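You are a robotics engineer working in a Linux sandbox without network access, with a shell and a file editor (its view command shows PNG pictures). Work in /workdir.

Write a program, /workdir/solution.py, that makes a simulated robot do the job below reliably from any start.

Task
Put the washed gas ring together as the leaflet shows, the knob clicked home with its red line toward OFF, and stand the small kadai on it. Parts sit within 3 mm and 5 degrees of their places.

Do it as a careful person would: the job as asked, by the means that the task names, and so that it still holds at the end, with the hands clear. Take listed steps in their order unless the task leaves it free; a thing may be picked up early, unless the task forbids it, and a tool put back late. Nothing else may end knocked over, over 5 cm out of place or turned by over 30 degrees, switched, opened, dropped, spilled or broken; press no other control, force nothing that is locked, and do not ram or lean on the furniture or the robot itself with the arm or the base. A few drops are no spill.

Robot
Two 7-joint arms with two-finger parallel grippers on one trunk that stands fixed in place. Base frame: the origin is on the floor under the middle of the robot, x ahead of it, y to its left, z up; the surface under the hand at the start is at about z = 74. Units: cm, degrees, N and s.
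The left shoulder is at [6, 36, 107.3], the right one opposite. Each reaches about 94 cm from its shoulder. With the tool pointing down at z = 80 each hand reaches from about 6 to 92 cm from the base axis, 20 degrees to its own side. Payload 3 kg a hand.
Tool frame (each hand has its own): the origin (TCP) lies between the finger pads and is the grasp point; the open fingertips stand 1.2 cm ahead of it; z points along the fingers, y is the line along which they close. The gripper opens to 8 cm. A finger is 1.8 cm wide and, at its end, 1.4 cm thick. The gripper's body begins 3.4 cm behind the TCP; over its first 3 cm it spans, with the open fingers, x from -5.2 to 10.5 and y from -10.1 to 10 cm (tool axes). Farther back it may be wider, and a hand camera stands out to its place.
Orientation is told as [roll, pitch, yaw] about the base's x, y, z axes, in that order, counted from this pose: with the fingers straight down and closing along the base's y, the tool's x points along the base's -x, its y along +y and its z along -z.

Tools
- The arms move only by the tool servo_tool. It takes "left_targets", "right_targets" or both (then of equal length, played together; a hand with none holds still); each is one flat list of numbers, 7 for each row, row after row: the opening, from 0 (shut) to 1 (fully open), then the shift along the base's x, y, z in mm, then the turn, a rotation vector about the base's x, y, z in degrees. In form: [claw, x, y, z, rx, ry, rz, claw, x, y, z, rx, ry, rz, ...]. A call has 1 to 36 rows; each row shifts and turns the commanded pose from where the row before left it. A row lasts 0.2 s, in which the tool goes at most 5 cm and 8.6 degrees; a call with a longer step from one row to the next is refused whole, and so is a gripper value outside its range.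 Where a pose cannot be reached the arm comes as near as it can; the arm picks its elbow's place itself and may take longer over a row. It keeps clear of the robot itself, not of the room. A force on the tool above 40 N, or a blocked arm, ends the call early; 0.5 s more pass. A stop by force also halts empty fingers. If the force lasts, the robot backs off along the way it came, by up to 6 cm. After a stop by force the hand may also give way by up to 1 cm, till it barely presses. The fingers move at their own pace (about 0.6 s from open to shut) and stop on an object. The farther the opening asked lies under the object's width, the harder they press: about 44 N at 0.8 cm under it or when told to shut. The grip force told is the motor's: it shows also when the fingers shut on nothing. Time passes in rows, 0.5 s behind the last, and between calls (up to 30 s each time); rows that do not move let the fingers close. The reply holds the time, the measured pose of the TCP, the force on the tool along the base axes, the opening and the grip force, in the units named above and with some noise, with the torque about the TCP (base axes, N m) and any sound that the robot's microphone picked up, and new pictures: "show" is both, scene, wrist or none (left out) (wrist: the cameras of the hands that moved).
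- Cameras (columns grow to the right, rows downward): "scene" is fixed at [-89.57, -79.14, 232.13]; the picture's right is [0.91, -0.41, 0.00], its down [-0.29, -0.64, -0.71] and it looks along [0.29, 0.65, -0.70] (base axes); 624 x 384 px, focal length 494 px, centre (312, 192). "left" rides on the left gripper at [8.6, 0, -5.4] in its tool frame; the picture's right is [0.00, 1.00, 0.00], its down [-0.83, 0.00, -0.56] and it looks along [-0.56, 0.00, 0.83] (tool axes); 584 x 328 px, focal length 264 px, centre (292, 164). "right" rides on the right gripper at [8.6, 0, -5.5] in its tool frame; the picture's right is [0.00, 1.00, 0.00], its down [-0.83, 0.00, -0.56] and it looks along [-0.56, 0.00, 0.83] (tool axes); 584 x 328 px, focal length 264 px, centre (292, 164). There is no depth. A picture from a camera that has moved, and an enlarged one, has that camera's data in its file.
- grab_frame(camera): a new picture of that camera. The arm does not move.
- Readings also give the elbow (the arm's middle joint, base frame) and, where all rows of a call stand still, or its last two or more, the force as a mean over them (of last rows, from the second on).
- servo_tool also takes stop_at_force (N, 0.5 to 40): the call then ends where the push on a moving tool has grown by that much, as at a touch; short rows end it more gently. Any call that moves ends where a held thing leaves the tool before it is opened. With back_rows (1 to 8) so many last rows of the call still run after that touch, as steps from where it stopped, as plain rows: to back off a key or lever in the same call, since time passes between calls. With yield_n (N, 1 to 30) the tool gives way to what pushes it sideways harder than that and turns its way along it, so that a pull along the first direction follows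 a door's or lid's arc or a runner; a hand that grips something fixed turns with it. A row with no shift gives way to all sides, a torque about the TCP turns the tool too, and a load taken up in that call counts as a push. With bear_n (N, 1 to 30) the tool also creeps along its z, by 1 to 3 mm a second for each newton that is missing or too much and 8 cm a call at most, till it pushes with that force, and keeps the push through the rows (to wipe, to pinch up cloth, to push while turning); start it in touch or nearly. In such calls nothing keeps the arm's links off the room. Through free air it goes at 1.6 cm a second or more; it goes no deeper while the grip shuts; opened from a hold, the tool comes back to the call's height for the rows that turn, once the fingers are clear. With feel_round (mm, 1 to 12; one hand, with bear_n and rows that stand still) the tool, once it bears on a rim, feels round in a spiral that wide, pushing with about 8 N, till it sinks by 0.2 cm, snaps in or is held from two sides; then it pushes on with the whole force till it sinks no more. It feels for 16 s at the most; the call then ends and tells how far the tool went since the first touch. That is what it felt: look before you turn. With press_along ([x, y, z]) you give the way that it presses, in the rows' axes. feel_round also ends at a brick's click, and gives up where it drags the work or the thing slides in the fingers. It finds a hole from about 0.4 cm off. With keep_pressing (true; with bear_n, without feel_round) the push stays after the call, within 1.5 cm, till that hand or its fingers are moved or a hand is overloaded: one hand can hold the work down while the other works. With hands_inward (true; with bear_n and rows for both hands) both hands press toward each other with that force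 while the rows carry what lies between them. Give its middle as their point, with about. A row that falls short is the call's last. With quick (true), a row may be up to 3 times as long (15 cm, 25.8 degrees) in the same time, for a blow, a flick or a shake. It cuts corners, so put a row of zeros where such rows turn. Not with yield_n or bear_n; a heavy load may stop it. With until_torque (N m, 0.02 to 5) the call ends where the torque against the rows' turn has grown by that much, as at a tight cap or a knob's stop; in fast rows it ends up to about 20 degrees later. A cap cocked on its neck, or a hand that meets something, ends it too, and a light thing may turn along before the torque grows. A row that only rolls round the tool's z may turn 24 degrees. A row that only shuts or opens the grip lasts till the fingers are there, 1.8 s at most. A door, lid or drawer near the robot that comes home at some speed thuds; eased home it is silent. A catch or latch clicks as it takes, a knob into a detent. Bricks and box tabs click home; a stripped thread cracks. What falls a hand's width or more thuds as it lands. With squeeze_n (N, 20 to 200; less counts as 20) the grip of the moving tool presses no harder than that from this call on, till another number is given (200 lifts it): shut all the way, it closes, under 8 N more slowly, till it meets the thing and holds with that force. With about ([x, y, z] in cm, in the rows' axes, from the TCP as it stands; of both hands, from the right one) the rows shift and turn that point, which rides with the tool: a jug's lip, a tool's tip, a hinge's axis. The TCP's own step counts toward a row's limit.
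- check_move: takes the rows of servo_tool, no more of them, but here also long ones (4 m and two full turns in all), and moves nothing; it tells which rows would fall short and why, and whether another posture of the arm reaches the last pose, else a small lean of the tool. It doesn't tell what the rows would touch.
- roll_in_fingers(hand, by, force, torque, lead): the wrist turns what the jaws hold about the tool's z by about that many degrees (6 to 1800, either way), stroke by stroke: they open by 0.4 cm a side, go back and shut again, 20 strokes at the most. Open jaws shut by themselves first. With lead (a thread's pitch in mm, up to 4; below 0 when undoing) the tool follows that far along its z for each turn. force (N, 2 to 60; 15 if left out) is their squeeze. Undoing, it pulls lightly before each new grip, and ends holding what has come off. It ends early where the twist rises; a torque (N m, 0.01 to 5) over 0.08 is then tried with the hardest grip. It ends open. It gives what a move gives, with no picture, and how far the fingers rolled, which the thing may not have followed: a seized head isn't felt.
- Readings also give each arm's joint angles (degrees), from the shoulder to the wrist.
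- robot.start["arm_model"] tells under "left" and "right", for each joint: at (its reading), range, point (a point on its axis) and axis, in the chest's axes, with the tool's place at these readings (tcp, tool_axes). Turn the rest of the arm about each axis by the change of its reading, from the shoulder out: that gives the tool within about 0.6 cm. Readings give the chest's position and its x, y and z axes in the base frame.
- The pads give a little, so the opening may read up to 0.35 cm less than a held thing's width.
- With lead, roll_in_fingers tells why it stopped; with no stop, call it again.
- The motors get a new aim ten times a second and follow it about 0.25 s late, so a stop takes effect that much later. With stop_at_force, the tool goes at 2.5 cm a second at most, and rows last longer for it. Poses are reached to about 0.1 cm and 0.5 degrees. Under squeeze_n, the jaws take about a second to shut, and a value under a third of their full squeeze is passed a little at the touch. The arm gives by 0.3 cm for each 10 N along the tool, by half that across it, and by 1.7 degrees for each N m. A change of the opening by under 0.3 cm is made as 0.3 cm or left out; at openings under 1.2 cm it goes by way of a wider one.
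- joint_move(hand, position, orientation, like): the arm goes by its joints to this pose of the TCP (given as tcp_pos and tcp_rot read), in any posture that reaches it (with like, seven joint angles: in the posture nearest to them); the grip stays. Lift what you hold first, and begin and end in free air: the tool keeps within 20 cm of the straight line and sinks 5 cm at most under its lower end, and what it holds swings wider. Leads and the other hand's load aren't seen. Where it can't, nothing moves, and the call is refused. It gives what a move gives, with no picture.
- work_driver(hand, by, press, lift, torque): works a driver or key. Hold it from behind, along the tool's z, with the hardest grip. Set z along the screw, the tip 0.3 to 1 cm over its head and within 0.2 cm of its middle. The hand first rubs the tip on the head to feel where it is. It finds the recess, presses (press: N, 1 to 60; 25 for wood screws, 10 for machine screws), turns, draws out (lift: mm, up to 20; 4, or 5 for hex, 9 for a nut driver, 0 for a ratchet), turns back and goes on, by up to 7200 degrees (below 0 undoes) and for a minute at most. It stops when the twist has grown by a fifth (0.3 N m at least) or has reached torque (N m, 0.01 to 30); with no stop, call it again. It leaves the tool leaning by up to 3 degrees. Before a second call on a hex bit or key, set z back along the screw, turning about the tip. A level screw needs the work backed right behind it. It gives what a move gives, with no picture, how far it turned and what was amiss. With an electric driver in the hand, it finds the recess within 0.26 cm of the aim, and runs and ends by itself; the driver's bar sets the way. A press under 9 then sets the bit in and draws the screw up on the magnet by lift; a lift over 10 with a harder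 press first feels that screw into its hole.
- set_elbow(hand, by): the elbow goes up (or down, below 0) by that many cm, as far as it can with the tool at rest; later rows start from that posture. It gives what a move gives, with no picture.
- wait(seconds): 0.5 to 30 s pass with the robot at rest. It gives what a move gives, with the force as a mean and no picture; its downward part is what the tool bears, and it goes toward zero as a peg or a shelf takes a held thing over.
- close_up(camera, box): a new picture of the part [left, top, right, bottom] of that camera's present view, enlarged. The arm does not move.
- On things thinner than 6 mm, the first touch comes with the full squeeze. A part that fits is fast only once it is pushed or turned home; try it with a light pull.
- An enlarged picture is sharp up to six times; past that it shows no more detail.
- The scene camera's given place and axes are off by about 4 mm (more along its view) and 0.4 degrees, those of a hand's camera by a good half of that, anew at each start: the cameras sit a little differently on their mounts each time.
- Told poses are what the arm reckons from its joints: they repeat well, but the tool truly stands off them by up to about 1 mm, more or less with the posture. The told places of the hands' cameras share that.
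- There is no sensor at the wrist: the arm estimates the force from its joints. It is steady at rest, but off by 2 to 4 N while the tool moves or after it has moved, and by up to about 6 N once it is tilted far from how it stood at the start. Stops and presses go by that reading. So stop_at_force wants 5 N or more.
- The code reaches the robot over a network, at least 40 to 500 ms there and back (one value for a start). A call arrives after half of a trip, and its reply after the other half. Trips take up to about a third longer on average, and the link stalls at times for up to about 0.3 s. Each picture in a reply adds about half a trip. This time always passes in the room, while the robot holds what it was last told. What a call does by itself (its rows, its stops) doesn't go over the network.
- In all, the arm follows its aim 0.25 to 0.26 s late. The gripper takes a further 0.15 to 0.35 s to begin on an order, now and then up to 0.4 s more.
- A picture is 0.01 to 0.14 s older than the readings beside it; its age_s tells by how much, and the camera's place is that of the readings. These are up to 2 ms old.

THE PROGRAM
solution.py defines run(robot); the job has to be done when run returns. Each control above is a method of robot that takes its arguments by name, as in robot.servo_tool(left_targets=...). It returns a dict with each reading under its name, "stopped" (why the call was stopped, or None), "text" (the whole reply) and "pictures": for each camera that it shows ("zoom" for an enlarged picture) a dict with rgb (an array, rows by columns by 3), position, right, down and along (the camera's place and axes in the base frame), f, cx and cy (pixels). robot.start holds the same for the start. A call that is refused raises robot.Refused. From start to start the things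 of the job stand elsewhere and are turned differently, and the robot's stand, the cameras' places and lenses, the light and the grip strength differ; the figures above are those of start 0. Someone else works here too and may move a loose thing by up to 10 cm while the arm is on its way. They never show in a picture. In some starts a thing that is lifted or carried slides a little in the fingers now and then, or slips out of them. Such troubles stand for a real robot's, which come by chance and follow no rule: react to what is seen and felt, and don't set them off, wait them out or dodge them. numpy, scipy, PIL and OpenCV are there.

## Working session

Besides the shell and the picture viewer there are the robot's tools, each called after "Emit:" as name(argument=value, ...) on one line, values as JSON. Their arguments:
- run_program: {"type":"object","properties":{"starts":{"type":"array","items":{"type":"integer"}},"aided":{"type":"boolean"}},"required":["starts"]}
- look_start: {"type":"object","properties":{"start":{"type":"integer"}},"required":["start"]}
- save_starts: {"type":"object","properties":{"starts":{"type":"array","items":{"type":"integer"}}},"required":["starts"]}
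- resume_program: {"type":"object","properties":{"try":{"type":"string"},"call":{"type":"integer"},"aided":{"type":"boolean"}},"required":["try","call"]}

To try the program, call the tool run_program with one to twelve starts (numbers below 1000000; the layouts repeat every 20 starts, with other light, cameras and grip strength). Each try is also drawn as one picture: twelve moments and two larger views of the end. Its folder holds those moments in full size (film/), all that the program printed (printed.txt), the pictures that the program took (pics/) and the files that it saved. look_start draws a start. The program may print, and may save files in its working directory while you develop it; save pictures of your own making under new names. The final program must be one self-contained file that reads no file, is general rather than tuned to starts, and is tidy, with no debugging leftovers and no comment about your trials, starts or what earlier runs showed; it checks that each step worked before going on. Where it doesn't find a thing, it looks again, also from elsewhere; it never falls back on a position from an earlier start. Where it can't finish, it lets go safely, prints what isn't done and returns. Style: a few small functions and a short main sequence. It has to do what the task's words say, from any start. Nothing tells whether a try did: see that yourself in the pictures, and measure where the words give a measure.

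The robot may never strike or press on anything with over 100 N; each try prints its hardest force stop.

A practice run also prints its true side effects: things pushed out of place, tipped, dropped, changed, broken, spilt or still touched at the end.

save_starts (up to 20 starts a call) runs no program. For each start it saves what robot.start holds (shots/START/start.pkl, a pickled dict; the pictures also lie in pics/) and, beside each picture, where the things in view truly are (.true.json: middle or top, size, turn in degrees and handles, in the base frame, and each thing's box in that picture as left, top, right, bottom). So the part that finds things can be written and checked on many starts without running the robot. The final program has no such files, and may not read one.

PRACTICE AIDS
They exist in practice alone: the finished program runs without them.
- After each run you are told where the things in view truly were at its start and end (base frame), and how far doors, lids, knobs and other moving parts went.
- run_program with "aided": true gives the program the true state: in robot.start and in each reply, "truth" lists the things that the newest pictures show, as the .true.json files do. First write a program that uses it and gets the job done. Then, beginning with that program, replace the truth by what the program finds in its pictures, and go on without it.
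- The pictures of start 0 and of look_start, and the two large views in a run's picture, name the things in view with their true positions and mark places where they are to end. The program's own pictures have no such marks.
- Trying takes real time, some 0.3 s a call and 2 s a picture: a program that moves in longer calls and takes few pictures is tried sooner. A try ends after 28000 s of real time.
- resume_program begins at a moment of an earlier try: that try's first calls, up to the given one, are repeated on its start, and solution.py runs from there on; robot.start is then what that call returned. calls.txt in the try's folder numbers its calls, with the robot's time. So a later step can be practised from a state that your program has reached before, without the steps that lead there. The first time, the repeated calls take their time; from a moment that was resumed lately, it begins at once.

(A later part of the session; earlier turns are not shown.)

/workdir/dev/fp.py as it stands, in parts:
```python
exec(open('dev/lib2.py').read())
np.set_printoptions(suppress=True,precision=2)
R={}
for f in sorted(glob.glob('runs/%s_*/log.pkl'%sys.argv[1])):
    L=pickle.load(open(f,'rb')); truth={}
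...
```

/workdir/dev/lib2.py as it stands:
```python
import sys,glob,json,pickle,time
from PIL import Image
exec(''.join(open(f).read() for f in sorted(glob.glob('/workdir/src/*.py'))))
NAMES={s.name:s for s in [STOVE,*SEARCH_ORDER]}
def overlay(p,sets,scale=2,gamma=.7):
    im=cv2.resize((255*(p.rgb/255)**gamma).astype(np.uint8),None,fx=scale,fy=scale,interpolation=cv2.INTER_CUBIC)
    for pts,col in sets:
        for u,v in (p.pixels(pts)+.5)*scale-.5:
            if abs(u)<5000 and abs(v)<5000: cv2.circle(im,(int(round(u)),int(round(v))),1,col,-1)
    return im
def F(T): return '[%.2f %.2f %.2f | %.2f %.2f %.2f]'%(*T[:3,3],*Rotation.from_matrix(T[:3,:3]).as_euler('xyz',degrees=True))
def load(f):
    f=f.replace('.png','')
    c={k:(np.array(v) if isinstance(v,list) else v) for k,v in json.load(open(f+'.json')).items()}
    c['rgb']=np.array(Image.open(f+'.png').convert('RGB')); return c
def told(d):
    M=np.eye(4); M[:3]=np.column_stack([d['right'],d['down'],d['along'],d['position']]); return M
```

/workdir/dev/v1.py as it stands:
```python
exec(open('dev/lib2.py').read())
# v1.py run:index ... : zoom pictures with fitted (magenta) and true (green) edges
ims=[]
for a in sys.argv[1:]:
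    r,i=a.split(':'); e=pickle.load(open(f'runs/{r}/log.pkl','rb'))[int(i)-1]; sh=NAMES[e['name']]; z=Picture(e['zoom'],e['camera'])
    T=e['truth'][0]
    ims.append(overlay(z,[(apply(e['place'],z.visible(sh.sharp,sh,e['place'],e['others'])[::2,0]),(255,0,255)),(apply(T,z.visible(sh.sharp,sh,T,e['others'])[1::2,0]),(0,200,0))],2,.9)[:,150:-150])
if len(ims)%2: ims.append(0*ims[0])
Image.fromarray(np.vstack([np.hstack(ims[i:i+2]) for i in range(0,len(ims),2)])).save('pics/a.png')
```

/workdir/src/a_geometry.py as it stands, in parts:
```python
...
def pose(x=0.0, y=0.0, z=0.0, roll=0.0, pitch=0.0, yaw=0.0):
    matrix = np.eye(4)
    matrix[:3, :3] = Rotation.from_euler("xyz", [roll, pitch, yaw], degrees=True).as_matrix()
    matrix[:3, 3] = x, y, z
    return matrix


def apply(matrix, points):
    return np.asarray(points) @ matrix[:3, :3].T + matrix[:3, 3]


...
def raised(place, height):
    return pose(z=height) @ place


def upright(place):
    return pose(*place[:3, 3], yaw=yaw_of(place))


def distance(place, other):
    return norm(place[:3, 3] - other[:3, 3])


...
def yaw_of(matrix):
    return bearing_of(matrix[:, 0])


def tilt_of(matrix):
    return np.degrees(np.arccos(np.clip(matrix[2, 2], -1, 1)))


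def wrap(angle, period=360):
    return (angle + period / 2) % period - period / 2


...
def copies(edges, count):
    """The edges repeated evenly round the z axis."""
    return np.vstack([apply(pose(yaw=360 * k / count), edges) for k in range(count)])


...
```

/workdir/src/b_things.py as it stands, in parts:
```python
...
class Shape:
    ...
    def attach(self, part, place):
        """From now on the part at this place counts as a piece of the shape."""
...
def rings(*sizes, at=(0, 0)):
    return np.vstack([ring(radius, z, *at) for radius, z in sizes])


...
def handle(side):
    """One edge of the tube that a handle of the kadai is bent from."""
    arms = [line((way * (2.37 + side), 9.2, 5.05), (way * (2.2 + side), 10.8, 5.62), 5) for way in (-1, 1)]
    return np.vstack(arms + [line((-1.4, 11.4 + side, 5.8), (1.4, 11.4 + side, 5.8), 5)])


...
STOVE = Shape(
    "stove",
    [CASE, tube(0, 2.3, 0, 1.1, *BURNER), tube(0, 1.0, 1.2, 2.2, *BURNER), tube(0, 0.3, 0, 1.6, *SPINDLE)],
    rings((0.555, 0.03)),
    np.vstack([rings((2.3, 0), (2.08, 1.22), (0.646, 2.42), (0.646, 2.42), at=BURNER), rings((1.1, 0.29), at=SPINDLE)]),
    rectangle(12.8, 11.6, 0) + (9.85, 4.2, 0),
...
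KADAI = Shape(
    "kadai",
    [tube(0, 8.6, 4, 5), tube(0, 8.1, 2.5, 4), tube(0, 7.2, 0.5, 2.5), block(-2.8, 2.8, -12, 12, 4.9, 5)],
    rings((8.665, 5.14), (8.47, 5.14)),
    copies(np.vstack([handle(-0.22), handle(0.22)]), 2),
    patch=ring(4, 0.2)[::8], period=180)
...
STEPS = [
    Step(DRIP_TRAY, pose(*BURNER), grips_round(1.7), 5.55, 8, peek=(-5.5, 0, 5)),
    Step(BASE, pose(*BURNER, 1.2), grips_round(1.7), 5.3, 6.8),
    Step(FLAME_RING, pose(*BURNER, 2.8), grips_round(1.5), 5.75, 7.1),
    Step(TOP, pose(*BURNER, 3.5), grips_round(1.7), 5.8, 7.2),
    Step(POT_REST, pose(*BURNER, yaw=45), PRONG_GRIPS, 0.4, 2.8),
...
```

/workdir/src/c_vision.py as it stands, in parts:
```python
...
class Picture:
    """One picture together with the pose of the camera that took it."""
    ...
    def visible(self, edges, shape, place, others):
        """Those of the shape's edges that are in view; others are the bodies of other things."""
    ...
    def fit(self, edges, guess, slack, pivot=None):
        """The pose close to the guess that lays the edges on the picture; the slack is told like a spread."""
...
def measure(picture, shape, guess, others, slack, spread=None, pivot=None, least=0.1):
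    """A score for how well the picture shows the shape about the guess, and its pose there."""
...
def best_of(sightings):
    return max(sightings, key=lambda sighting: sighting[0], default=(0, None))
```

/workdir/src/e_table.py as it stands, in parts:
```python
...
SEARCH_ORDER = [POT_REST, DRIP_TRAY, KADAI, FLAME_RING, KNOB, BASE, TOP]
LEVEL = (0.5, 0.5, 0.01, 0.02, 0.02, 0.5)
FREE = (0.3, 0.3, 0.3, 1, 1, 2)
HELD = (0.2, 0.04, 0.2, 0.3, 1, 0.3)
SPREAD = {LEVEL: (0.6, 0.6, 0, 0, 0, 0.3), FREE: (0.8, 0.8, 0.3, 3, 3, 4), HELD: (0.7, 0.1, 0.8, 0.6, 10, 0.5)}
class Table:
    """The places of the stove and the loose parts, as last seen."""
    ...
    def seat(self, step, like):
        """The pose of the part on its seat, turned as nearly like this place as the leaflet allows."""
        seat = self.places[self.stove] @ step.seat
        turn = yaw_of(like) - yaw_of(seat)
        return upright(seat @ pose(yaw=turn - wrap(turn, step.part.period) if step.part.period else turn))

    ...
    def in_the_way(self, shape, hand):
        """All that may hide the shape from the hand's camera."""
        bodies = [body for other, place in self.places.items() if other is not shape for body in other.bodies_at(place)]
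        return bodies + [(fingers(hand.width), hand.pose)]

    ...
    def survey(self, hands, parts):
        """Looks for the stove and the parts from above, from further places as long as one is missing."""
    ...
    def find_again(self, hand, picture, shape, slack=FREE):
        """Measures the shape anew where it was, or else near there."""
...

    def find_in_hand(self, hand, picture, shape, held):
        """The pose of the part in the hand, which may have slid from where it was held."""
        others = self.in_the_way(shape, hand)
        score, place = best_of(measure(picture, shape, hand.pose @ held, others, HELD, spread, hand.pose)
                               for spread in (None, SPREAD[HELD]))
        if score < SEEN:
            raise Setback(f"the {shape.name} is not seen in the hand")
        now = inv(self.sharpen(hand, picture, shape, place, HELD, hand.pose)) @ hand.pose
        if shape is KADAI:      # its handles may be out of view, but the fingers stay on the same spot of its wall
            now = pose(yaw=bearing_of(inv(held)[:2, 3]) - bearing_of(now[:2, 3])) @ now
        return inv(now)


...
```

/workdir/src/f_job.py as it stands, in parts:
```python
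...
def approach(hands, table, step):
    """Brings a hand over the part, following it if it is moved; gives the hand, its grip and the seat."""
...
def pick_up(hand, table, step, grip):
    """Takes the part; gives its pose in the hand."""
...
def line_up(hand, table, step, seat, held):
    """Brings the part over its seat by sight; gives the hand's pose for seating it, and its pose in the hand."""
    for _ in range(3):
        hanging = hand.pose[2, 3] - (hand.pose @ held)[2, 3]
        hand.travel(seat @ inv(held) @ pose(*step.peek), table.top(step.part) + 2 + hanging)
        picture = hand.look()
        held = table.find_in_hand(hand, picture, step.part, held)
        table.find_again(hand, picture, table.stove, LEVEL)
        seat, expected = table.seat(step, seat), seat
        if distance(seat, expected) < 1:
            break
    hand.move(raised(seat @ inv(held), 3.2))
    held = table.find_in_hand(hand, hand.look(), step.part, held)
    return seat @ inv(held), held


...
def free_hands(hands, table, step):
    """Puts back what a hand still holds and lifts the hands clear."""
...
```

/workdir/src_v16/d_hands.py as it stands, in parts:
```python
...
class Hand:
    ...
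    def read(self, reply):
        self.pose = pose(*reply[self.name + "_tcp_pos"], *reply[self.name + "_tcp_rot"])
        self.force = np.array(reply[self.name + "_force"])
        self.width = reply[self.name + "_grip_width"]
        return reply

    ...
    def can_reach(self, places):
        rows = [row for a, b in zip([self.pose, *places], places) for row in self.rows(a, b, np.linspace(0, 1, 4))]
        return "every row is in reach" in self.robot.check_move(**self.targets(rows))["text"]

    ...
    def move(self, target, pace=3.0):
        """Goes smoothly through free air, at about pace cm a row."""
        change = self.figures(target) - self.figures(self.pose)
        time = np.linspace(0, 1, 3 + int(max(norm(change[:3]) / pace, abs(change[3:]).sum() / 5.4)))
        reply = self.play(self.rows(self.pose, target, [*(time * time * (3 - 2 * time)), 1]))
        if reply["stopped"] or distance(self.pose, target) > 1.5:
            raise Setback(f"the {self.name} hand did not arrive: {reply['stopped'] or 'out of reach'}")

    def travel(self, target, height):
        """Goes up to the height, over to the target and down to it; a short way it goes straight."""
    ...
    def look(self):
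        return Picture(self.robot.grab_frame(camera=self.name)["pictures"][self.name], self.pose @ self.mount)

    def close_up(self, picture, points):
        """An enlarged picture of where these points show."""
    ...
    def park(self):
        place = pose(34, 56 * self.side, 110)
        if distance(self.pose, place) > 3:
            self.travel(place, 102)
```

View /workdir/runs/017_start6/film.png

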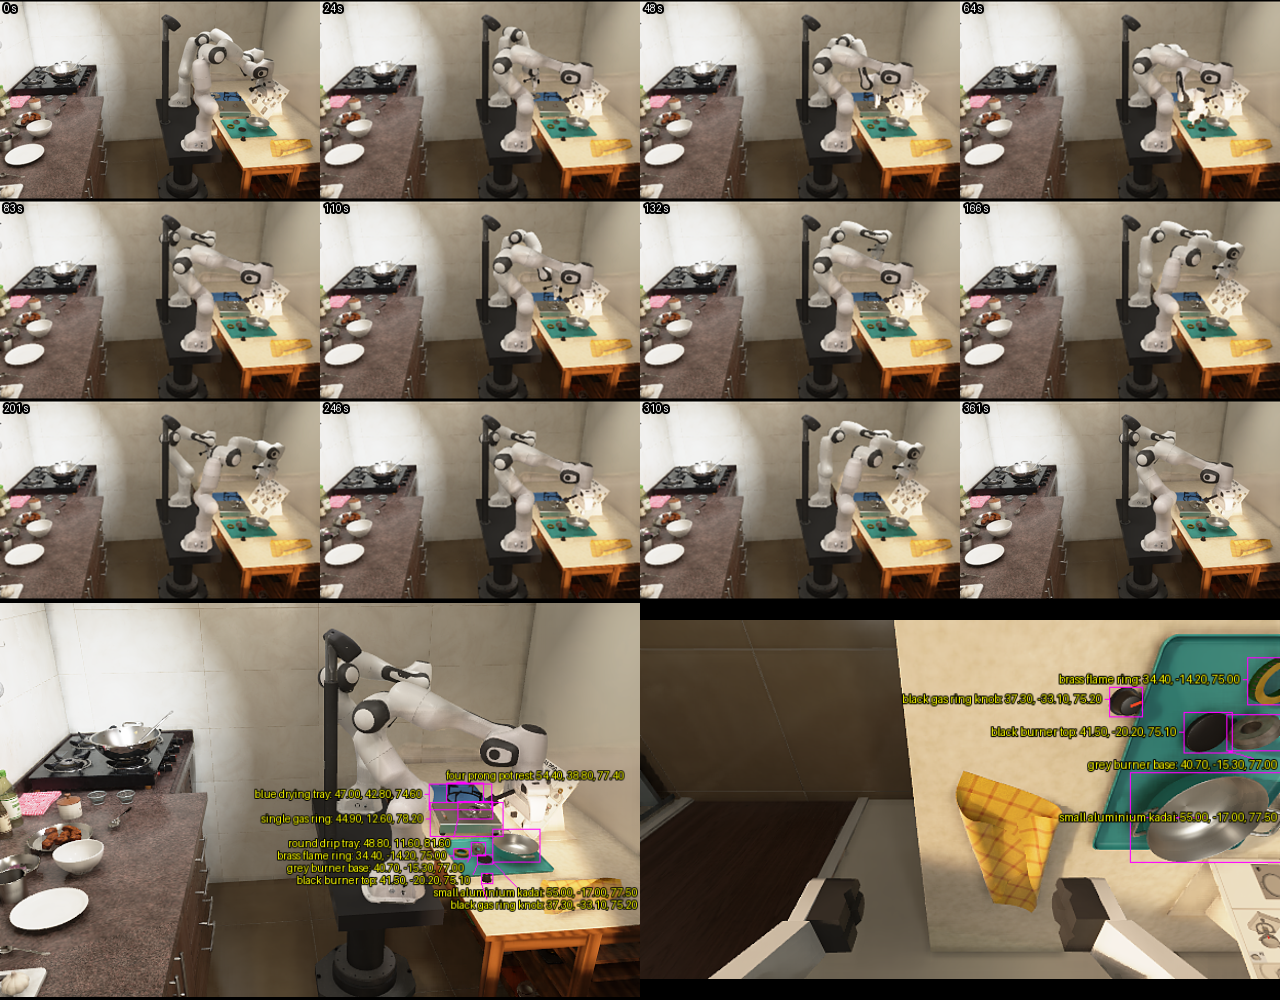

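```bash
cd /workdir; grep -h "see . o... kadai" runs/017_*/printed.txt | cut -c15-170 | head -44; sed -n '/grip knob/,/SETBACK/p' runs/017_start7/printed.txt | head -42 | cut -c1-170
```

```text
 see r o046 kadai score 0.78 vis 0.76 [59.74 -19.57 74.36 | -0.0 0.0 -4.2]  err [-0.06 -0.07 -0.04] yaw -0.2 truetilt 0
 see r o047 kadai score 0.79 vis 0.45 [59.80 -19.43 74.31 | 0.0 -0.0 -4.2]  err [-0.    0.07 -0.09] yaw -0.2 truetilt 0
 see r o048 kadai score 0.75 vis 0.23 [59.63 -19.47 76.30 | 0.3 -0.5 -5.2]  err [0.03 0.13 0.1 ] yaw -0.2 truetilt 1
 see r o049 kadai score 0.80 vis 0.23 [55.72 16.62 91.64 | -0.0 0.0 -8.7]  err [ 0.12  0.02 -0.06] yaw 0.3 truetilt 0
 see r o051 kadai score 0.80 vis 0.23 [56.16 12.03 89.26 | -0.1 -0.2 -9.4]  err [0.06 0.03 0.06] yaw 0.6 truetilt 0
 see r o052 kadai score 0.70 vis 0.74 [55.79 11.86 86.11 | 0.0 -0.0 -10.2]  err [-0.31 -0.14  0.11] yaw -0.2 truetilt 0
 see r o053 kadai score 0.70 vis 0.75 [55.79 11.85 86.16 | -0.0 -0.0 -9.5]  err [-0.31 -0.15  0.16] yaw 0.5 truetilt 0
 see r o054 kadai score 0.69 vis 0.45 [56.05 12.04 85.96 | 0.0 -0.0 -8.2]  err [-0.05  0.04 -0.04] yaw 1.8 truetilt 0
 see r o055 kadai score 0.81 vis 0.24 [56.09 12.24 87.91 | -0.1 0.0 -8.7]  err [-0.01  0.04  0.01] yaw 0.3 truetilt 0
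 see r o056 kadai score 0.81 vis 0.24 [55.89 16.38 91.82 | -0.5 -0.6 -9.2]  err [ 0.09 -0.02  0.12] yaw 1.8 truetilt 1
 see r o058 kadai score 0.81 vis 0.24 [56.22 12.11 89.15 | -0.4 0.2 -9.6]  err [0.02 0.01 0.05] yaw 1.4 truetilt 0
 see r o059 kadai score 0.70 vis 0.75 [55.80 11.92 86.15 | -0.0 -0.0 -10.9]  err [-0.3  -0.18  0.15] yaw 0.1 truetilt 0
 see r o060 kadai score 0.71 vis 0.76 [55.81 11.87 86.13 | 0.0 -0.0 -10.9]  err [-0.29 -0.23  0.13] yaw 0.1 truetilt 0
 see r o061 kadai score 0.66 vis 0.44 [55.83 11.95 86.11 | -0.0 0.0 -11.8]  err [-0.27 -0.15  0.11] yaw -0.8 truetilt 0
 see r o062 kadai score 0.78 vis 0.26 [56.07 12.00 88.05 | 0.3 -1.0 -11.6]  err [ 0.07 -0.    0.15] yaw 0.4 truetilt 1
 see r o063 kadai score 0.79 vis 0.26 [55.82 16.60 91.56 | -0.3 0.3 -9.3]  err [0.02 0.   0.06] yaw 0.7 truetilt 0
 see r o065 kadai score 0.79 vis 0.26 [56.25 12.10 89.18 | 0.1 -0.1 -9.4]  err [ 0.05 -0.   -0.02] yaw 0.6 truetilt 0
 see r o066 kadai score 0.71 vis 0.75 [55.92 12.09 86.14 | -0.0 -0.0 -10.2]  err [-0.28 -0.11  0.14] yaw -0.2 truetilt 0
 see r o067 kadai score 0.70 vis 0.76 [55.89 12.10 86.21 | -0.0 0.0 -10.1]  err [-0.31 -0.1   0.21] yaw -0.1 truetilt 0
 see r o068 kadai score 0.70 vis 0.46 [56.27 12.23 85.94 | 0.0 -0.0 -11.2]  err [ 0.07  0.03 -0.06] yaw -1.2 truetilt 0
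 see r o044 kadai score 0.77 vis 0.82 [54.97 -17.04 74.43 | -0.0 -0.0 -0.2]  err [-0.03 -0.04  0.03] yaw -0.2 truetilt 0
 see r o045 kadai score 0.76 vis 0.46 [54.90 -17.05 74.50 | 0.0 -0.0 0.5]  err [-0.1  -0.05  0.1 ] yaw 0.5 truetilt 0
 see r o046 kadai score 0.82 vis 0.23 [55.03 -17.08 76.54 | -0.5 -1.1 0.6]  err [ 0.03 -0.08  0.24] yaw 0.6 truetilt 1
 see r o047 kadai score 0.82 vis 0.23 [49.18 17.30 91.62 | -0.2 -0.0 7.7]  err [-0.02  0.    0.12] yaw 0.7 truetilt 0
 see r o049 kadai score 0.78 vis 0.23 [48.97 12.86 89.09 | 0.1 0.2 7.2]  err [-0.03 -0.04  0.19] yaw 1.2 truetilt 1
 see r o050 kadai score 0.68 vis 0.81 [48.68 12.70 86.20 | 0.0 -0.0 6.2]  err [-0.22 -0.1   0.2 ] yaw 0.2 truetilt 0
 see r o051 kadai score 0.68 vis 0.81 [48.61 12.66 86.34 | 0.0 0.0 6.8]  err [-0.29 -0.14  0.34] yaw 0.8 truetilt 0
 see r o052 kadai score 0.71 vis 0.54 [48.85 12.81 86.02 | -0.0 -0.0 12.1]  err [-0.05  0.01  0.02] yaw 6.1 truetilt 0
 see r o044 kadai score 0.74 vis 0.75 [54.31 -1.66 74.50 | -0.0 0.0 0.3]  err [-0.09 -0.06  0.1 ] yaw 1.3 truetilt 0
 see r o045 kadai score 0.73 vis 0.47 [54.39 -1.63 74.42 | -0.0 -0.0 0.6]  err [-0.01 -0.03  0.02] yaw 1.6 truetilt 0
 see r o046 kadai score 0.74 vis 0.24 [54.39 -1.43 76.39 | -0.1 -0.3 0.5]  err [-0.01 -0.03  0.09] yaw 0.5 truetilt 0
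 see r o047 kadai score 0.86 vis 0.24 [42.99 31.90 91.69 | 0.1 -0.2 1.7]  err [-0.01 -0.   -0.01] yaw 1.7 truetilt 0
 see r o049 kadai score 0.87 vis 0.24 [45.71 28.29 89.12 | 0.1 -0.2 2.0]  err [ 0.01 -0.01  0.02] yaw 2.0 truetilt 0
 see r o050 kadai score 0.74 vis 0.76 [45.59 28.19 86.16 | -0.0 0.0 1.6]  err [-0.11 -0.11  0.16] yaw 1.6 truetilt 0
 see r o083 kadai score 0.76 vis 0.75 [69.88 -21.97 74.50 | 0.0 0.0 1.2]  err [-0.12  0.03  0.1 ] yaw 1.2 truetilt 0
 see r o084 kadai score 0.72 vis 0.51 [69.96 -21.87 74.41 | 0.0 -0.0 1.4]  err [-0.04  0.13  0.01] yaw 1.4 truetilt 0
 see r o085 kadai score 0.69 vis 0.40 [70.38 -21.67 74.72 | 0.2 0.3 2.2]  err [-0.02  0.13  0.02] yaw 1.2 truetilt 0
 see r o086 kadai score 0.75 vis 0.40 [67.48 11.69 91.73 | 0.2 -0.4 -10.7]  err [0.08 0.19 0.03] yaw 1.3 truetilt 0
 see r o088 kadai score 0.72 vis 0.40 [69.24 7.61 89.24 | 0.4 0.2 -10.4]  err [ 0.04  0.21 -0.06] yaw 1.6 truetilt 0
 see r o089 kadai score 0.69 vis 0.76 [69.12 7.29 86.08 | -0.0 0.0 -10.9]  err [-0.08 -0.01  0.08] yaw 1.1 truetilt 0
 see r o090 kadai score 0.71 vis 0.76 [68.99 7.17 86.14 | -0.0 -0.0 -11.2]  err [-0.21 -0.13  0.14] yaw 0.8 truetilt 0
 see r o091 kadai score 0.72 vis 0.52 [69.25 7.45 85.93 | 0.0 -0.0 -11.2]  err [ 0.05  0.15 -0.07] yaw 0.8 truetilt 0
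 see l o096 kadai score 0.46 vis 0.66 [80.69 -0.23 73.95 | 0.0 0.0 -45.1]  err [ 11.49  -7.53 -12.05] yaw -33.1 truetilt 0
 see r o043 kadai score 0.75 vis 0.77 [55.73 -15.44 74.37 | -0.0 -0.0 2.6]  err [-0.07 -0.04 -0.03] yaw -0.4 truetilt 0
 219.0 #157 grip knob right [60.31 -38.45 75.95 | 0.0 -0.0 75.9] seat [55.53 2.60 80.26 | 0.0 0.0 79.2] clear 1.1
 225.0 #161    see r o036 knob score 0.74 vis 0.73 [60.39 -38.82 73.94 | 0.0 0.0 -6.0]  err [-0.01 -0.02 -0.06] yaw 1.0 truetilt 0
 225.0 #162 grip knob right [60.39 -38.82 75.89 | 0.0 -0.0 61.5] seat [55.53 2.60 80.26 | 0.0 0.0 79.2] clear 0.6
 227.8 #165    see r o037 knob score 0.75 vis 0.73 [60.40 -38.81 73.95 | 0.0 0.0 -6.0]  err [-0.   -0.01 -0.05] yaw 1.0 truetilt 0
 230.1 #168    see r o038 knob score 0.76 vis 0.73 [60.44 -38.80 73.93 | -0.0 -0.0 -6.4]  err [ 0.04  0.   -0.07] yaw 0.6 truetilt 0
 236.7 #170    open 0 w 2.74 F [0.6 0.8 2.2]
 238.8 #173    see r o039 knob score 0.73 vis 0.56 [60.37 -38.82 76.03 | 0.2 0.3 -6.6]  err [-0.03 -0.02  0.03] yaw 0.4 truetilt 0
 245.6 #177    see r o040 knob score 0.76 vis 0.56 [55.58 2.62 88.26 | 0.6 -0.3 79.3]  err [-0.02  0.02 -0.04] yaw 0.3 truetilt 0
 245.6 #178    see r o041 stove score 0.69 vis 0.32 [56.17 5.89 79.96 | -0.0 0.0 -10.8]  err [ 0.09  0.14 -0.04] yaw 0.2 truetilt 0
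 248.3 #181    see r o042 knob score 0.76 vis 0.56 [55.58 2.60 83.45 | -0.5 0.1 79.2]  err [-0.02 -0.   -0.05] yaw 0.2 truetilt 1
 254.0 #184    ! servo_tool stopped in row 3 (right hand): the force on the tool changed by as much as was asked; the  None
 255.2 #185    ! servo_tool stopped in row 3 (right hand): the force on the tool changed by as much as was asked; the  None
 256.6 #186    ! servo_tool stopped in row 3 (right hand): the force on the tool changed by as much as was asked; the  None
 256.6 #186    feel off [-0.07 -0.    0.71] F [ 2.2 -0.9  0.7]
 259.6 #190    see r o043 knob score 0.76 vis 0.56 [55.59 2.56 88.27 | 0.3 -0.2 79.3]  err [ 0.09 -0.04 -0.03] yaw 0.3 truetilt 0
 259.6 #191    see r o044 stove score 0.70 vis 0.32 [56.24 5.87 79.95 | -0.0 0.0 -10.9]  err [ 0.16  0.12 -0.05] yaw 0.1 truetilt 0
 262.3 #194    see r o045 knob score 0.75 vis 0.56 [55.57 2.68 83.38 | 0.3 0.3 78.9]  err [ 0.07 -0.02 -0.02] yaw -0.1 truetilt 0
 266.7 #196    feel off [-0.06  0.01  0.14] F [-1.7 -1.3  3.5]
 268.0 #197    ! servo_tool stopped in row 3 (right hand): the force on the tool changed by as much as was asked; the  None
 269.2 #198    ! servo_tool stopped in row 3 (right hand): the force on the tool changed by as much as was asked; the  None
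 270.5 #199    ! servo_tool stopped in row 3 (right hand): the force on the tool changed by as much as was asked; the  None
 270.5 #199    feel off [-0.11 -0.03  0.8 ] F [0.9 0.8 0.6]
 273.5 #203    see r o046 knob score 0.75 vis 0.55 [55.52 2.53 88.26 | 1.1 -0.1 79.4]  err [0.02 0.03 0.06] yaw -0.6 truetilt 1
 273.5 #204    see r o047 stove score 0.70 vis 0.32 [56.18 5.87 79.95 | -0.0 0.0 -10.8]  err [ 0.1   0.13 -0.05] yaw 0.2 truetilt 0
 276.2 #207    see r o048 knob score 0.73 vis 0.56 [55.48 2.62 83.41 | -1.3 0.2 79.2]  err [0.08 0.02 0.01] yaw -0.8 truetilt 2
 281.9 #210    ! servo_tool stopped in row 3 (right hand): the force on the tool changed by as much as was asked; the  None
 283.1 #211    ! servo_tool stopped in row 2 (right hand): the force on the tool changed by as much as was asked; the  None
 284.2 #212    ! servo_tool stopped in row 2 (right hand): the force on the tool changed by as much as was asked; the  None
 284.2 #212    feel off [-0.08 -0.04  0.64] F [0.7 0.  0.6]
 285.7 #213 SETBACK the knob does not go onto its seat [55.56, 2.57, 86.12]
 321.1 #229 grip knob right [60.24 -38.37 75.95 | 0.0 -0.0 77.1] seat [55.48 3.17 80.30 | 0.0 -0.0 79.5] clear 1.1
 327.9 #233    see r o049 knob score 0.75 vis 0.72 [60.37 -38.79 73.94 | 0.0 0.0 -4.3]  err [-0.03  0.01 -0.06] yaw 1.7 truetilt 0
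 327.9 #234 grip knob right [60.37 -38.79 75.89 | 0.0 -0.0 63.2] seat [55.48 3.17 80.30 | 0.0 -0.0 79.5] clear 0.7
 330.5 #237    see r o050 knob score 0.74 vis 0.73 [60.35 -38.78 73.99 | 0.0 0.0 -5.6]  err [-0.05  0.02 -0.01] yaw 0.4 truetilt 0
 332.8 #240    see r o051 knob score 0.73 vis 0.73 [60.35 -38.80 73.95 | -0.0 -0.0 -6.4]  err [-0.05  0.   -0.05] yaw -0.4 truetilt 0
 339.6 #242    open 0 w 2.74 F [ 2.1 -0.8  1.4]
 341.6 #245    see r o052 knob score 0.72 vis 0.58 [60.31 -38.75 75.92 | 0.2 0.3 -6.4]  err [0.01 0.05 0.02] yaw -0.4 truetilt 0
 348.7 #249    see r o053 knob score 0.76 vis 0.58 [55.35 3.19 88.35 | -0.0 0.1 79.2]  err [ 0.05 -0.01 -0.05] yaw -0.8 truetilt 0
 348.7 #250    see r o054 stove score 0.68 vis 0.31 [56.15 5.89 80.00 | -0.0 -0.0 -11.1]  err [ 0.07  0.14 -0.  ] yaw -0.1 truetilt 0
 351.3 #253    see r o055 knob score 0.75 vis 0.58 [55.55 2.68 83.46 | -0.4 0.1 79.1]  err [ 0.05  0.08 -0.04] yaw -0.9 truetilt 0
 356.9 #256    ! servo_tool stopped in row 3 (right hand): the force on the tool changed by as much as was asked; the  None
 358.2 #257    ! servo_tool stopped in row 3 (right hand): the force on the tool changed by as much as was asked; the  None
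```

```bash
cd /workdir; python3 dev/v1.py 017_start3:54 017_start3:66 017_start5:50 017_start4:51; grep -h -B3 "left the tool" runs/01[67]_*/printed.txt | grep -E "left the|open 0|see" | cut -c1-130; grep -h "SETBACK the part has sl" runs/01[67]_*/printed.txt
```

```text
  59.0 #43    see l o009 burner base score 0.73 vis 0.81 [56.50 -3.20 74.32 | 0.0 0.0 -2.6]  err [-0.   -0.   -0.08] yaw 0.0 truet
  65.6 #45    open 0 w 5.32 F [-2.1 -1.2  0.1]
  67.7 #48    see l o010 burner base score 0.72 vis 0.66 [56.54 -3.10 76.33 | 0.1 0.5 -3.3]  err [ 0.04 -0.   -0.07] yaw 0.0 truet
  70.2 #49    ! servo_tool stopped in row 5 (left hand): the held thing left the tool; the commanded pose is now the  thud
 187.1 #127    open 0 w 5.76 F [-1.  -1.9 -0.3]
 189.2 #130    see l o027 burner top score 0.75 vis 0.62 [56.52 -15.09 76.32 | -0.1 -0.7 2.8]  err [0.02 0.01 0.02] yaw 0.0 trueti
 194.7 #132    ! servo_tool stopped in row 10 (left hand): the held thing left the tool; the commanded pose is now the thud
 263.0 #178    see l o036 pot rest score 0.82 vis 0.68 [71.05 47.93 74.27 | 0.0 0.0 44.6]  err [-0.05  0.03 -0.13] yaw -0.4 trueti
 269.0 #180    open 0 w 0.39 F [-1.9 -1.  -0.3]
 271.2 #183    see l o037 pot rest score 0.75 vis 0.57 [71.04 47.88 76.24 | 0.1 0.1 44.9]  err [-0.06 -0.02 -0.16] yaw -0.1 trueti
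 273.6 #184    ! servo_tool stopped in row 5 (left hand): the held thing left the tool; the commanded pose is now the  None
 169.2 #133    see l o030 pot rest score 0.71 vis 0.68 [60.22 51.02 74.32 | -0.0 -0.0 39.5]  err [ 0.02 -0.08 -0.08] yaw -0.5 true
 174.9 #135    open 0 w 0.4 F [-0.6 -0.7  1.2]
 176.9 #138    see l o031 pot rest score 0.73 vis 0.57 [60.25 51.13 76.30 | 0.1 0.1 39.6]  err [-0.05  0.03  0.  ] yaw -0.4 trueti
 179.2 #139    ! servo_tool stopped in row 6 (left hand): the held thing left the tool; the commanded pose is now the  None
 131.3 #103    see r o023 burner top score 0.82 vis 0.72 [46.06 -21.67 74.33 | -0.0 0.0 -3.6]  err [-0.04 -0.07 -0.07] yaw 0.0 tru
 137.4 #105    open 0 w 5.79 F [-0.5 -1.4 -0.2]
 139.4 #108    see r o024 burner top score 0.72 vis 0.64 [46.15 -21.62 76.31 | 0.0 -0.4 -3.4]  err [-0.05 -0.02  0.01] yaw 0.0 tru
 141.5 #109    ! servo_tool stopped in row 5 (right hand): the held thing left the tool; the commanded pose is now the None
  59.8 #44    see l o009 burner base score 0.76 vis 0.73 [41.56 -8.15 74.38 | 0.0 -0.0 -0.9]  err [ 0.06  0.05 -0.02] yaw 0.0 true
  65.8 #46    open 0 w 5.34 F [ 0.4  0.3 -0.2]
  67.8 #49    see l o010 burner base score 0.76 vis 0.66 [41.55 -8.15 76.40 | 0.0 -0.4 -0.8]  err [0.05 0.05 0.  ] yaw 0.0 truetil
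  71.8 #51    ! servo_tool stopped in row 6 (left hand): the held thing left the tool; the commanded pose is now the  None
 138.1 #90    see l o015 burner base score 0.60 vis 0.80 [46.36 12.81 80.85 | -0.0 -0.0 -2.1]  err [ 5.66 28.11  7.15] yaw 0.0 tru
 140.1 #93    see l o016 burner base score 0.52 vis 0.73 [46.32 12.96 80.49 | -0.0 -0.0 -5.7]  err [ 5.62 28.26  6.79] yaw 0.0 tru
 146.5 #95    open 0 w 5.02 F [-3.2  1.3 -1.4]
 148.1 #96    ! servo_tool stopped in row 6 (left hand): the held thing left the tool; the commanded pose is now the  None
  70.2 #49 SETBACK the part has slipped out of the fingers [56.52, -3.12, 86.08]
 194.7 #132 SETBACK the part has slipped out of the fingers [66.6, 11.14, 91.91]
 273.6 #184 SETBACK the part has slipped out of the fingers [66.5, 52.5, 91.77]
 179.2 #139 SETBACK the part has slipped out of the fingers [56.11, 56.11, 92.11]
 141.5 #109 SETBACK the part has slipped out of the fingers [46.0, -21.65, 87.67]
  71.8 #51 SETBACK the part has slipped out of the fingers [45.53, 4.9, 89.11]
 148.1 #96 SETBACK the part has slipped out of the fingers [46.37, 12.98, 84.03]
```

View /workdir/pics/a.png

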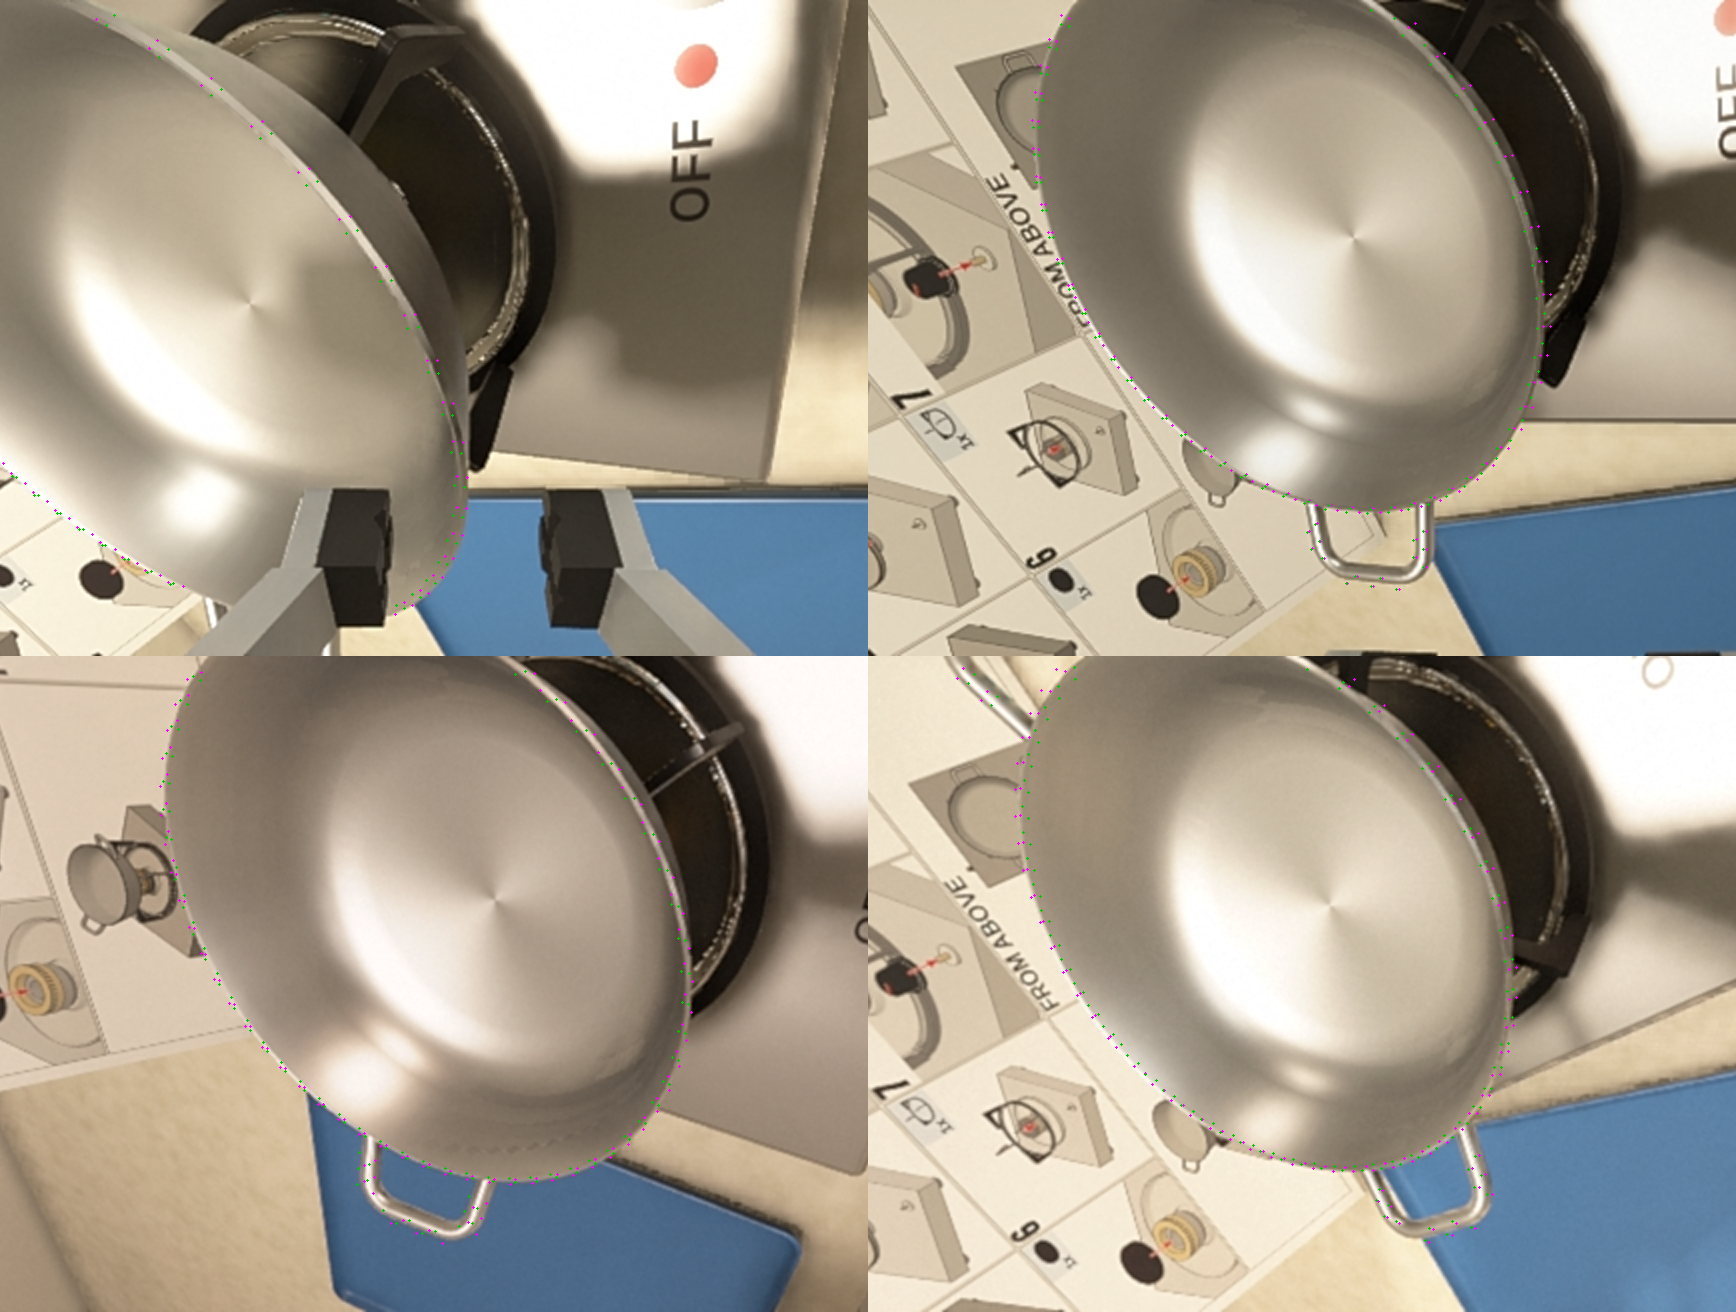

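```bash
cd /workdir; cat > dev/k1.py <<'EOF'
exec(open('dev/lib2.py').read())
np.set_printoptions(suppress=True,precision=2)
hd=copies(np.vstack([handle(-0.22), handle(0.22)]), 2)
V={'both':rings((8.665,5.14),(8.47,5.14)),'outer':rings((8.665,5.14)),'outer3':rings((8.665,5.14),(8.665,5.14),(8.665,5.14),(8.47,5.14)),'o8.7':rings((8.7,5.1)),'o8.68x2':rings((8.68,5.1),(8.68,5.1),(8.47,5.14))}
R={}; rng=np.random.default_rng(0)
for f in sorted(glob.glob('runs/01[67]_*/log.pkl')):
    for i,e in enumerate(pickle.load(open(f,'rb'))):
        if e['name']!='kadai' or e['truth'] is None or distance(e['place'],e['truth'][0])>1 or e['truth'][1]>1: continue
        T=e['truth'][0]; H=e['hand']; p=Picture(e['full'],e['camera']); z=Picture(e['zoom'],e['camera'])
        kind='held' if e['opening']==0 else ('hover' if distance(H,T)>18 else 'near')+('_seat' if T[2,3]>80 else '')
        for vn,c in V.items():
            sh=copy(KADAI); sh.sharp=sh.edges=np.vstack([c,hd]); g=pose(*rng.normal(size=3)*.08)@T
            sl,pv=(HELD,H) if kind=='held' else (FREE,None)
            sc,P=best_of(measure(p,sh,g,e['others'],sl,sp,pv) for sp in (None,SPREAD[sl]))
            ed=z.visible(sh.sharp,sh,P,e['others']); P=z.fit(ed,P,sl,pv)
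            if kind!='held' and tilt_of(P)<2.5: P=z.fit(ed,upright(P),LEVEL)
            d=upright(H)[:3,:3].T@(P[:3,3]-T[:3,3]); d[1]*=np.sign(apply(inv(H),T[:3,3])[1])
            R.setdefault((kind,vn),[]).append([*d,norm(d[:2]),tilt_of(P),sc])
for k in sorted(R): print('%-11s %-8s'%k,len(R[k]),np.mean(R[k],0),np.std(R[k],0)[:3],'max %.2f minscore %.2f'%(np.max(R[k],0)[3],np.min(R[k],0)[5]))
EOF
python3 dev/k1.py
cat > dev/k2.py <<'EOF'
exec(open('dev/lib2.py').read())
np.set_printoptions(suppress=True,precision=2)
R={}
for f in sorted(glob.glob('runs/%s_*/log.pkl'%sys.argv[1])):
    L=pickle.load(open(f,'rb'))
    for i,e in enumerate(L):
        if e['name']!='stove': continue
        part=NAMES[L[i-1]['name']]; k=[s.part for s in STEPS].index(part); st=STEPS[k]; T=e['truth'][0]
        if L[i-1]['truth'] is None: continue
        herr=L[i-1]['place'][:3,3]-L[i-1]['truth'][0][:3,3]
        z=Picture(e['zoom'],e['camera']); sh=copy(STOVE)
        for s in STEPS[:k]: sh.attach(s.part,s.seat)
        ed=z.visible(sh.sharp,sh,e['place'],e['others'])
        for rad in (99,9,4.5):
            loc=ed[norm(ed[:,0,:2]-st.seat[:2,3],axis=1)<rad]
            if len(loc)<10: continue
            P=z.fit(loc,e['place'],(.5,.5,.01,.02,.02,.02),e['place']@st.seat) if rad<99 else e['place']
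            d=(P@st.seat)[:3,3]-(T@st.seat)[:3,3]
            R.setdefault((k,part.name,rad),[]).append([*d[:2],norm(d[:2]),norm((d-herr)[:2]),wrap(yaw_of(P)-yaw_of(T)),len(loc)])
for k in sorted(R): print('%-12s %-4s'%k[1:],len(R[k]),np.mean(R[k],0),np.max(np.abs(R[k]),0)[2:5])
EOF
python3 dev/k2.py 017
```

```text
held        both     57 [0.01 0.01 0.12 0.08 0.5  0.77] [0.07 0.06 0.07] max 0.22 minscore 0.66
held        o8.68x2  57 [0.03 0.04 0.14 0.08 0.47 0.75] [0.05 0.05 0.07] max 0.21 minscore 0.64
held        o8.7     57 [0.12 0.06 0.12 0.17 0.57 0.76] [0.13 0.1  0.09] max 0.48 minscore 0.60
held        outer    57 [0.07 0.03 0.1  0.12 0.46 0.76] [0.1  0.1  0.09] max 0.40 minscore 0.56
held        outer3   57 [0.   0.02 0.11 0.07 0.47 0.79] [0.05 0.06 0.08] max 0.24 minscore 0.71
hover       both     19 [-0.06 -0.08  0.1   0.12  0.    0.77] [0.05 0.06 0.07] max 0.34 minscore 0.74
hover       o8.68x2  19 [-0.03 -0.03  0.06  0.07  0.01  0.77] [0.04 0.04 0.05] max 0.12 minscore 0.75
hover       o8.7     19 [-0.01  0.01 -0.    0.06  0.    0.8 ] [0.04 0.05 0.06] max 0.12 minscore 0.77
hover       outer    19 [-0.05 -0.04  0.03  0.08  0.    0.8 ] [0.04 0.04 0.05] max 0.13 minscore 0.77
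hover       outer3   19 [-0.04 -0.04  0.03  0.08  0.01  0.77] [0.04 0.04 0.05] max 0.14 minscore 0.74
hover_seat  both     21 [-0.11 -0.14  0.12  0.19  0.    0.71] [0.11 0.09 0.08] max 0.36 minscore 0.67
hover_seat  o8.68x2  21 [-0.01 -0.04  0.01  0.08  0.01  0.72] [0.06 0.06 0.04] max 0.27 minscore 0.67
hover_seat  o8.7     21 [ 0.02  0.02 -0.06  0.07  0.    0.76] [0.05 0.05 0.04] max 0.17 minscore 0.72
hover_seat  outer    21 [-0.01 -0.04 -0.04  0.07  0.    0.76] [0.05 0.06 0.04] max 0.13 minscore 0.72
hover_seat  outer3   21 [-0.   -0.04 -0.02  0.07  0.01  0.72] [0.04 0.05 0.04] max 0.13 minscore 0.68
near        both     19 [-0.04 -0.01  0.03  0.08  0.01  0.75] [0.06 0.04 0.05] max 0.14 minscore 0.72
near        o8.68x2  19 [-0.    0.03  0.02  0.08  0.01  0.76] [0.07 0.05 0.04] max 0.25 minscore 0.73
near        o8.7     19 [ 0.03  0.06 -0.01  0.09  0.    0.79] [0.06 0.05 0.05] max 0.22 minscore 0.75
near        outer    19 [-0.01  0.01 -0.02  0.07  0.    0.79] [0.06 0.04 0.05] max 0.14 minscore 0.75
near        outer3   19 [-0.03  0.    0.    0.07  0.01  0.78] [0.05 0.04 0.04] max 0.14 minscore 0.75
near_seat   both     8 [ 0.01 -0.02 -0.02  0.08  0.    0.71] [0.06 0.05 0.04] max 0.15 minscore 0.69
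near_seat   o8.68x2  8 [ 0.02  0.   -0.02  0.06  0.01  0.72] [0.05 0.04 0.03] max 0.12 minscore 0.71
near_seat   o8.7     8 [ 0.07  0.04 -0.05  0.09  0.    0.78] [0.05 0.05 0.03] max 0.20 minscore 0.76
near_seat   outer    8 [ 0.04  0.   -0.06  0.07  0.    0.78] [0.05 0.05 0.03] max 0.14 minscore 0.78
near_seat   outer3   8 [ 0.01 -0.01 -0.03  0.07  0.01  0.74] [0.06 0.05 0.03] max 0.14 minscore 0.73
drip tray    4.5  6 [-0.04 -0.03  0.11  0.12 -0.31 51.33] [0.18 0.2  0.63]
drip tray    9    6 [-0.04 -0.03  0.11  0.12 -0.31 51.33] [0.18 0.2  0.63]
drip tray    99   6 [ 0.01 -0.02  0.07  0.08 -0.31 75.  ] [0.11 0.12 0.63]
burner base  4.5  5 [ 0.01 -0.03  0.06  0.06 -0.24 56.  ] [0.07 0.11 0.46]
burner base  9    5 [ 0.01 -0.03  0.06  0.06 -0.24 56.  ] [0.07 0.11 0.46]
burner base  99   5 [ 0.01 -0.02  0.06  0.06 -0.24 82.  ] [0.07 0.11 0.46]
flame ring   4.5  5 [  0.     0.01   0.07   0.07  -0.24 149.2 ] [0.14 0.13 0.49]
flame ring   9    5 [  0.     0.01   0.07   0.07  -0.24 149.2 ] [0.14 0.13 0.49]
flame ring   99   5 [  0.01   0.01   0.07   0.07  -0.24 158.2 ] [0.15 0.13 0.49]
burner top   4.5  5 [  0.     0.01   0.08   0.08  -0.11 155.8 ] [0.13 0.14 0.63]
burner top   9    5 [  0.     0.01   0.08   0.08  -0.11 155.8 ] [0.13 0.14 0.63]
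burner top   99   5 [  0.     0.01   0.08   0.08  -0.11 161.  ] [0.12 0.14 0.63]
pot rest     4.5  5 [-0.01  0.02  0.12  0.13 -0.05 43.4 ] [0.14 0.18 0.49]
pot rest     9    5 [-0.01  0.02  0.12  0.13 -0.05 43.4 ] [0.14 0.18 0.49]
pot rest     99   5 [-0.01  0.02  0.1   0.11 -0.05 69.4 ] [0.15 0.19 0.49]
knob         4.5  14 [-0.03  0.01  0.05  0.05  0.09 26.93] [0.12 0.11 0.75]
knob         9    14 [ 0.06  0.09  0.15  0.14  0.09 67.57] [0.22 0.19 0.75]
knob         99   14 [  0.06   0.09   0.15   0.14   0.09 137.29] [0.2  0.18 0.75]
kadai        4.5  7 [-0.04  0.02  0.07  0.11  0.18 37.  ] [0.14 0.19 0.77]
kadai        9    7 [  0.02  -0.01   0.06   0.09   0.18 101.14] [0.15 0.17 0.77]
kadai        99   7 [  0.02  -0.     0.06   0.08   0.18 105.43] [0.15 0.17 0.77]
```

```bash
cd /workdir; cat > dev/ed.py <<'EOF'
def sub(f,a,b,n=1):
    s=open(f).read(); assert s.count(a)>=1,(f,a); 
    if n==1: assert s.count(a)==1,(f,a,s.count(a))
    open(f,'w').write(s.replace(a,b))
def between(f,a,b,new):
    s=open(f).read(); i=s.index(a); j=s.index(b,i) if b else len(s); open(f,'w').write(s[:i]+new+s[j:])
A,B,C,D,E,F=['/workdir/src/'+x for x in 'a_geometry.py b_things.py c_vision.py d_hands.py e_table.py f_job.py'.split()]
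H='/workdir/dev/hooks.py'
EOF
python3 - <<'EOF'
exec(open('dev/ed.py').read())
sub(B,"    rings((8.665, 5.14), (8.47, 5.14)),","    rings((8.47, 5.14), *[(8.665, 5.14)] * 3),       # the outer edge of its rim shows better and counts more")
sub(E,"FREE = (","SHIFTED = (0.5, 0.5, 0.01, 0.02, 0.02, 0.02)\nFREE = (")
sub(E,"    def find_in_hand(",'''    def find_seat(self, hand, picture, step, like):
        """Measures the stove anew; gives the part's pose on its seat."""
        stove = self.find_again(hand, picture, self.stove, LEVEL)
        edges = picture.visible(STOVE.sharp, self.stove, stove, self.in_the_way(self.stove, hand))
        if step.press and len(edges) > 10:      # for a close fit only the stove's own edges are true enough
            self.places[self.stove] = hand.close_up(picture, apply(stove, edges[:, 0])).fit(edges, stove, SHIFTED)
        return self.seat(step, like)

    def find_in_hand(''')
sub(F,'''        table.find_again(hand, picture, table.stove, LEVEL)
        seat, expected = table.seat(step, seat), seat
''','''        seat, expected = table.find_seat(hand, picture, step, seat), seat
''')
EOF
sh dev/build.sh 1; cat >> solution.py <<'EOF'
def _run(robot):
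    hands, table = [Hand(robot, "left"), Hand(robot, "right")], Table()
    table.survey(hands, SEARCH_ORDER)
    n=0
    for step in (STEPS[1],STEPS[2],STEPS[3],STEPS[5]):
        hand,grip,seat=approach(hands,table,step); held=pick_up(hand,table,step,grip)
        other=hands[hand is hands[0]]
        P=pose(48,0,104,roll=-90*hand.side)@pose(yaw=45); Q=pose(48,0,104,roll=90*hand.side)@pose(yaw=45)
        print('reach',hand.can_reach([raised(hand.pose,25),P]),other.can_reach([Q@pose(z=15),Q]))
        hand.travel(P,104); other.opening=8; other.travel(Q@pose(z=14),104)
        for back,pit in ((14,0),(6,0),(8,35)):
            other.move(Q@pose(pitch=pit)@pose(z=back)); p=other.look(); pl=hand.pose@held
            z=other.close_up(p,apply(pl,step.part.sharp[:,0]))
            pickle.dump(dict(name=step.part.name,place=pl,rgb=z.rgb,f=z.f,cx=z.centre[0]+.5,cy=z.centre[1]+.5,camera=z.camera),open('u%02d.pkl'%n,'wb')); n+=1
        print(robot.wait(seconds=0.5)['text'])
        other.move(Q@pose(z=14)); other.park()
        hand.move(pose(*hand.taken_from[:2,3],100,yaw=yaw_of(hand.taken_from)))
        free_hands(hands,table,step)
EOF
```

```text
ok 959
```

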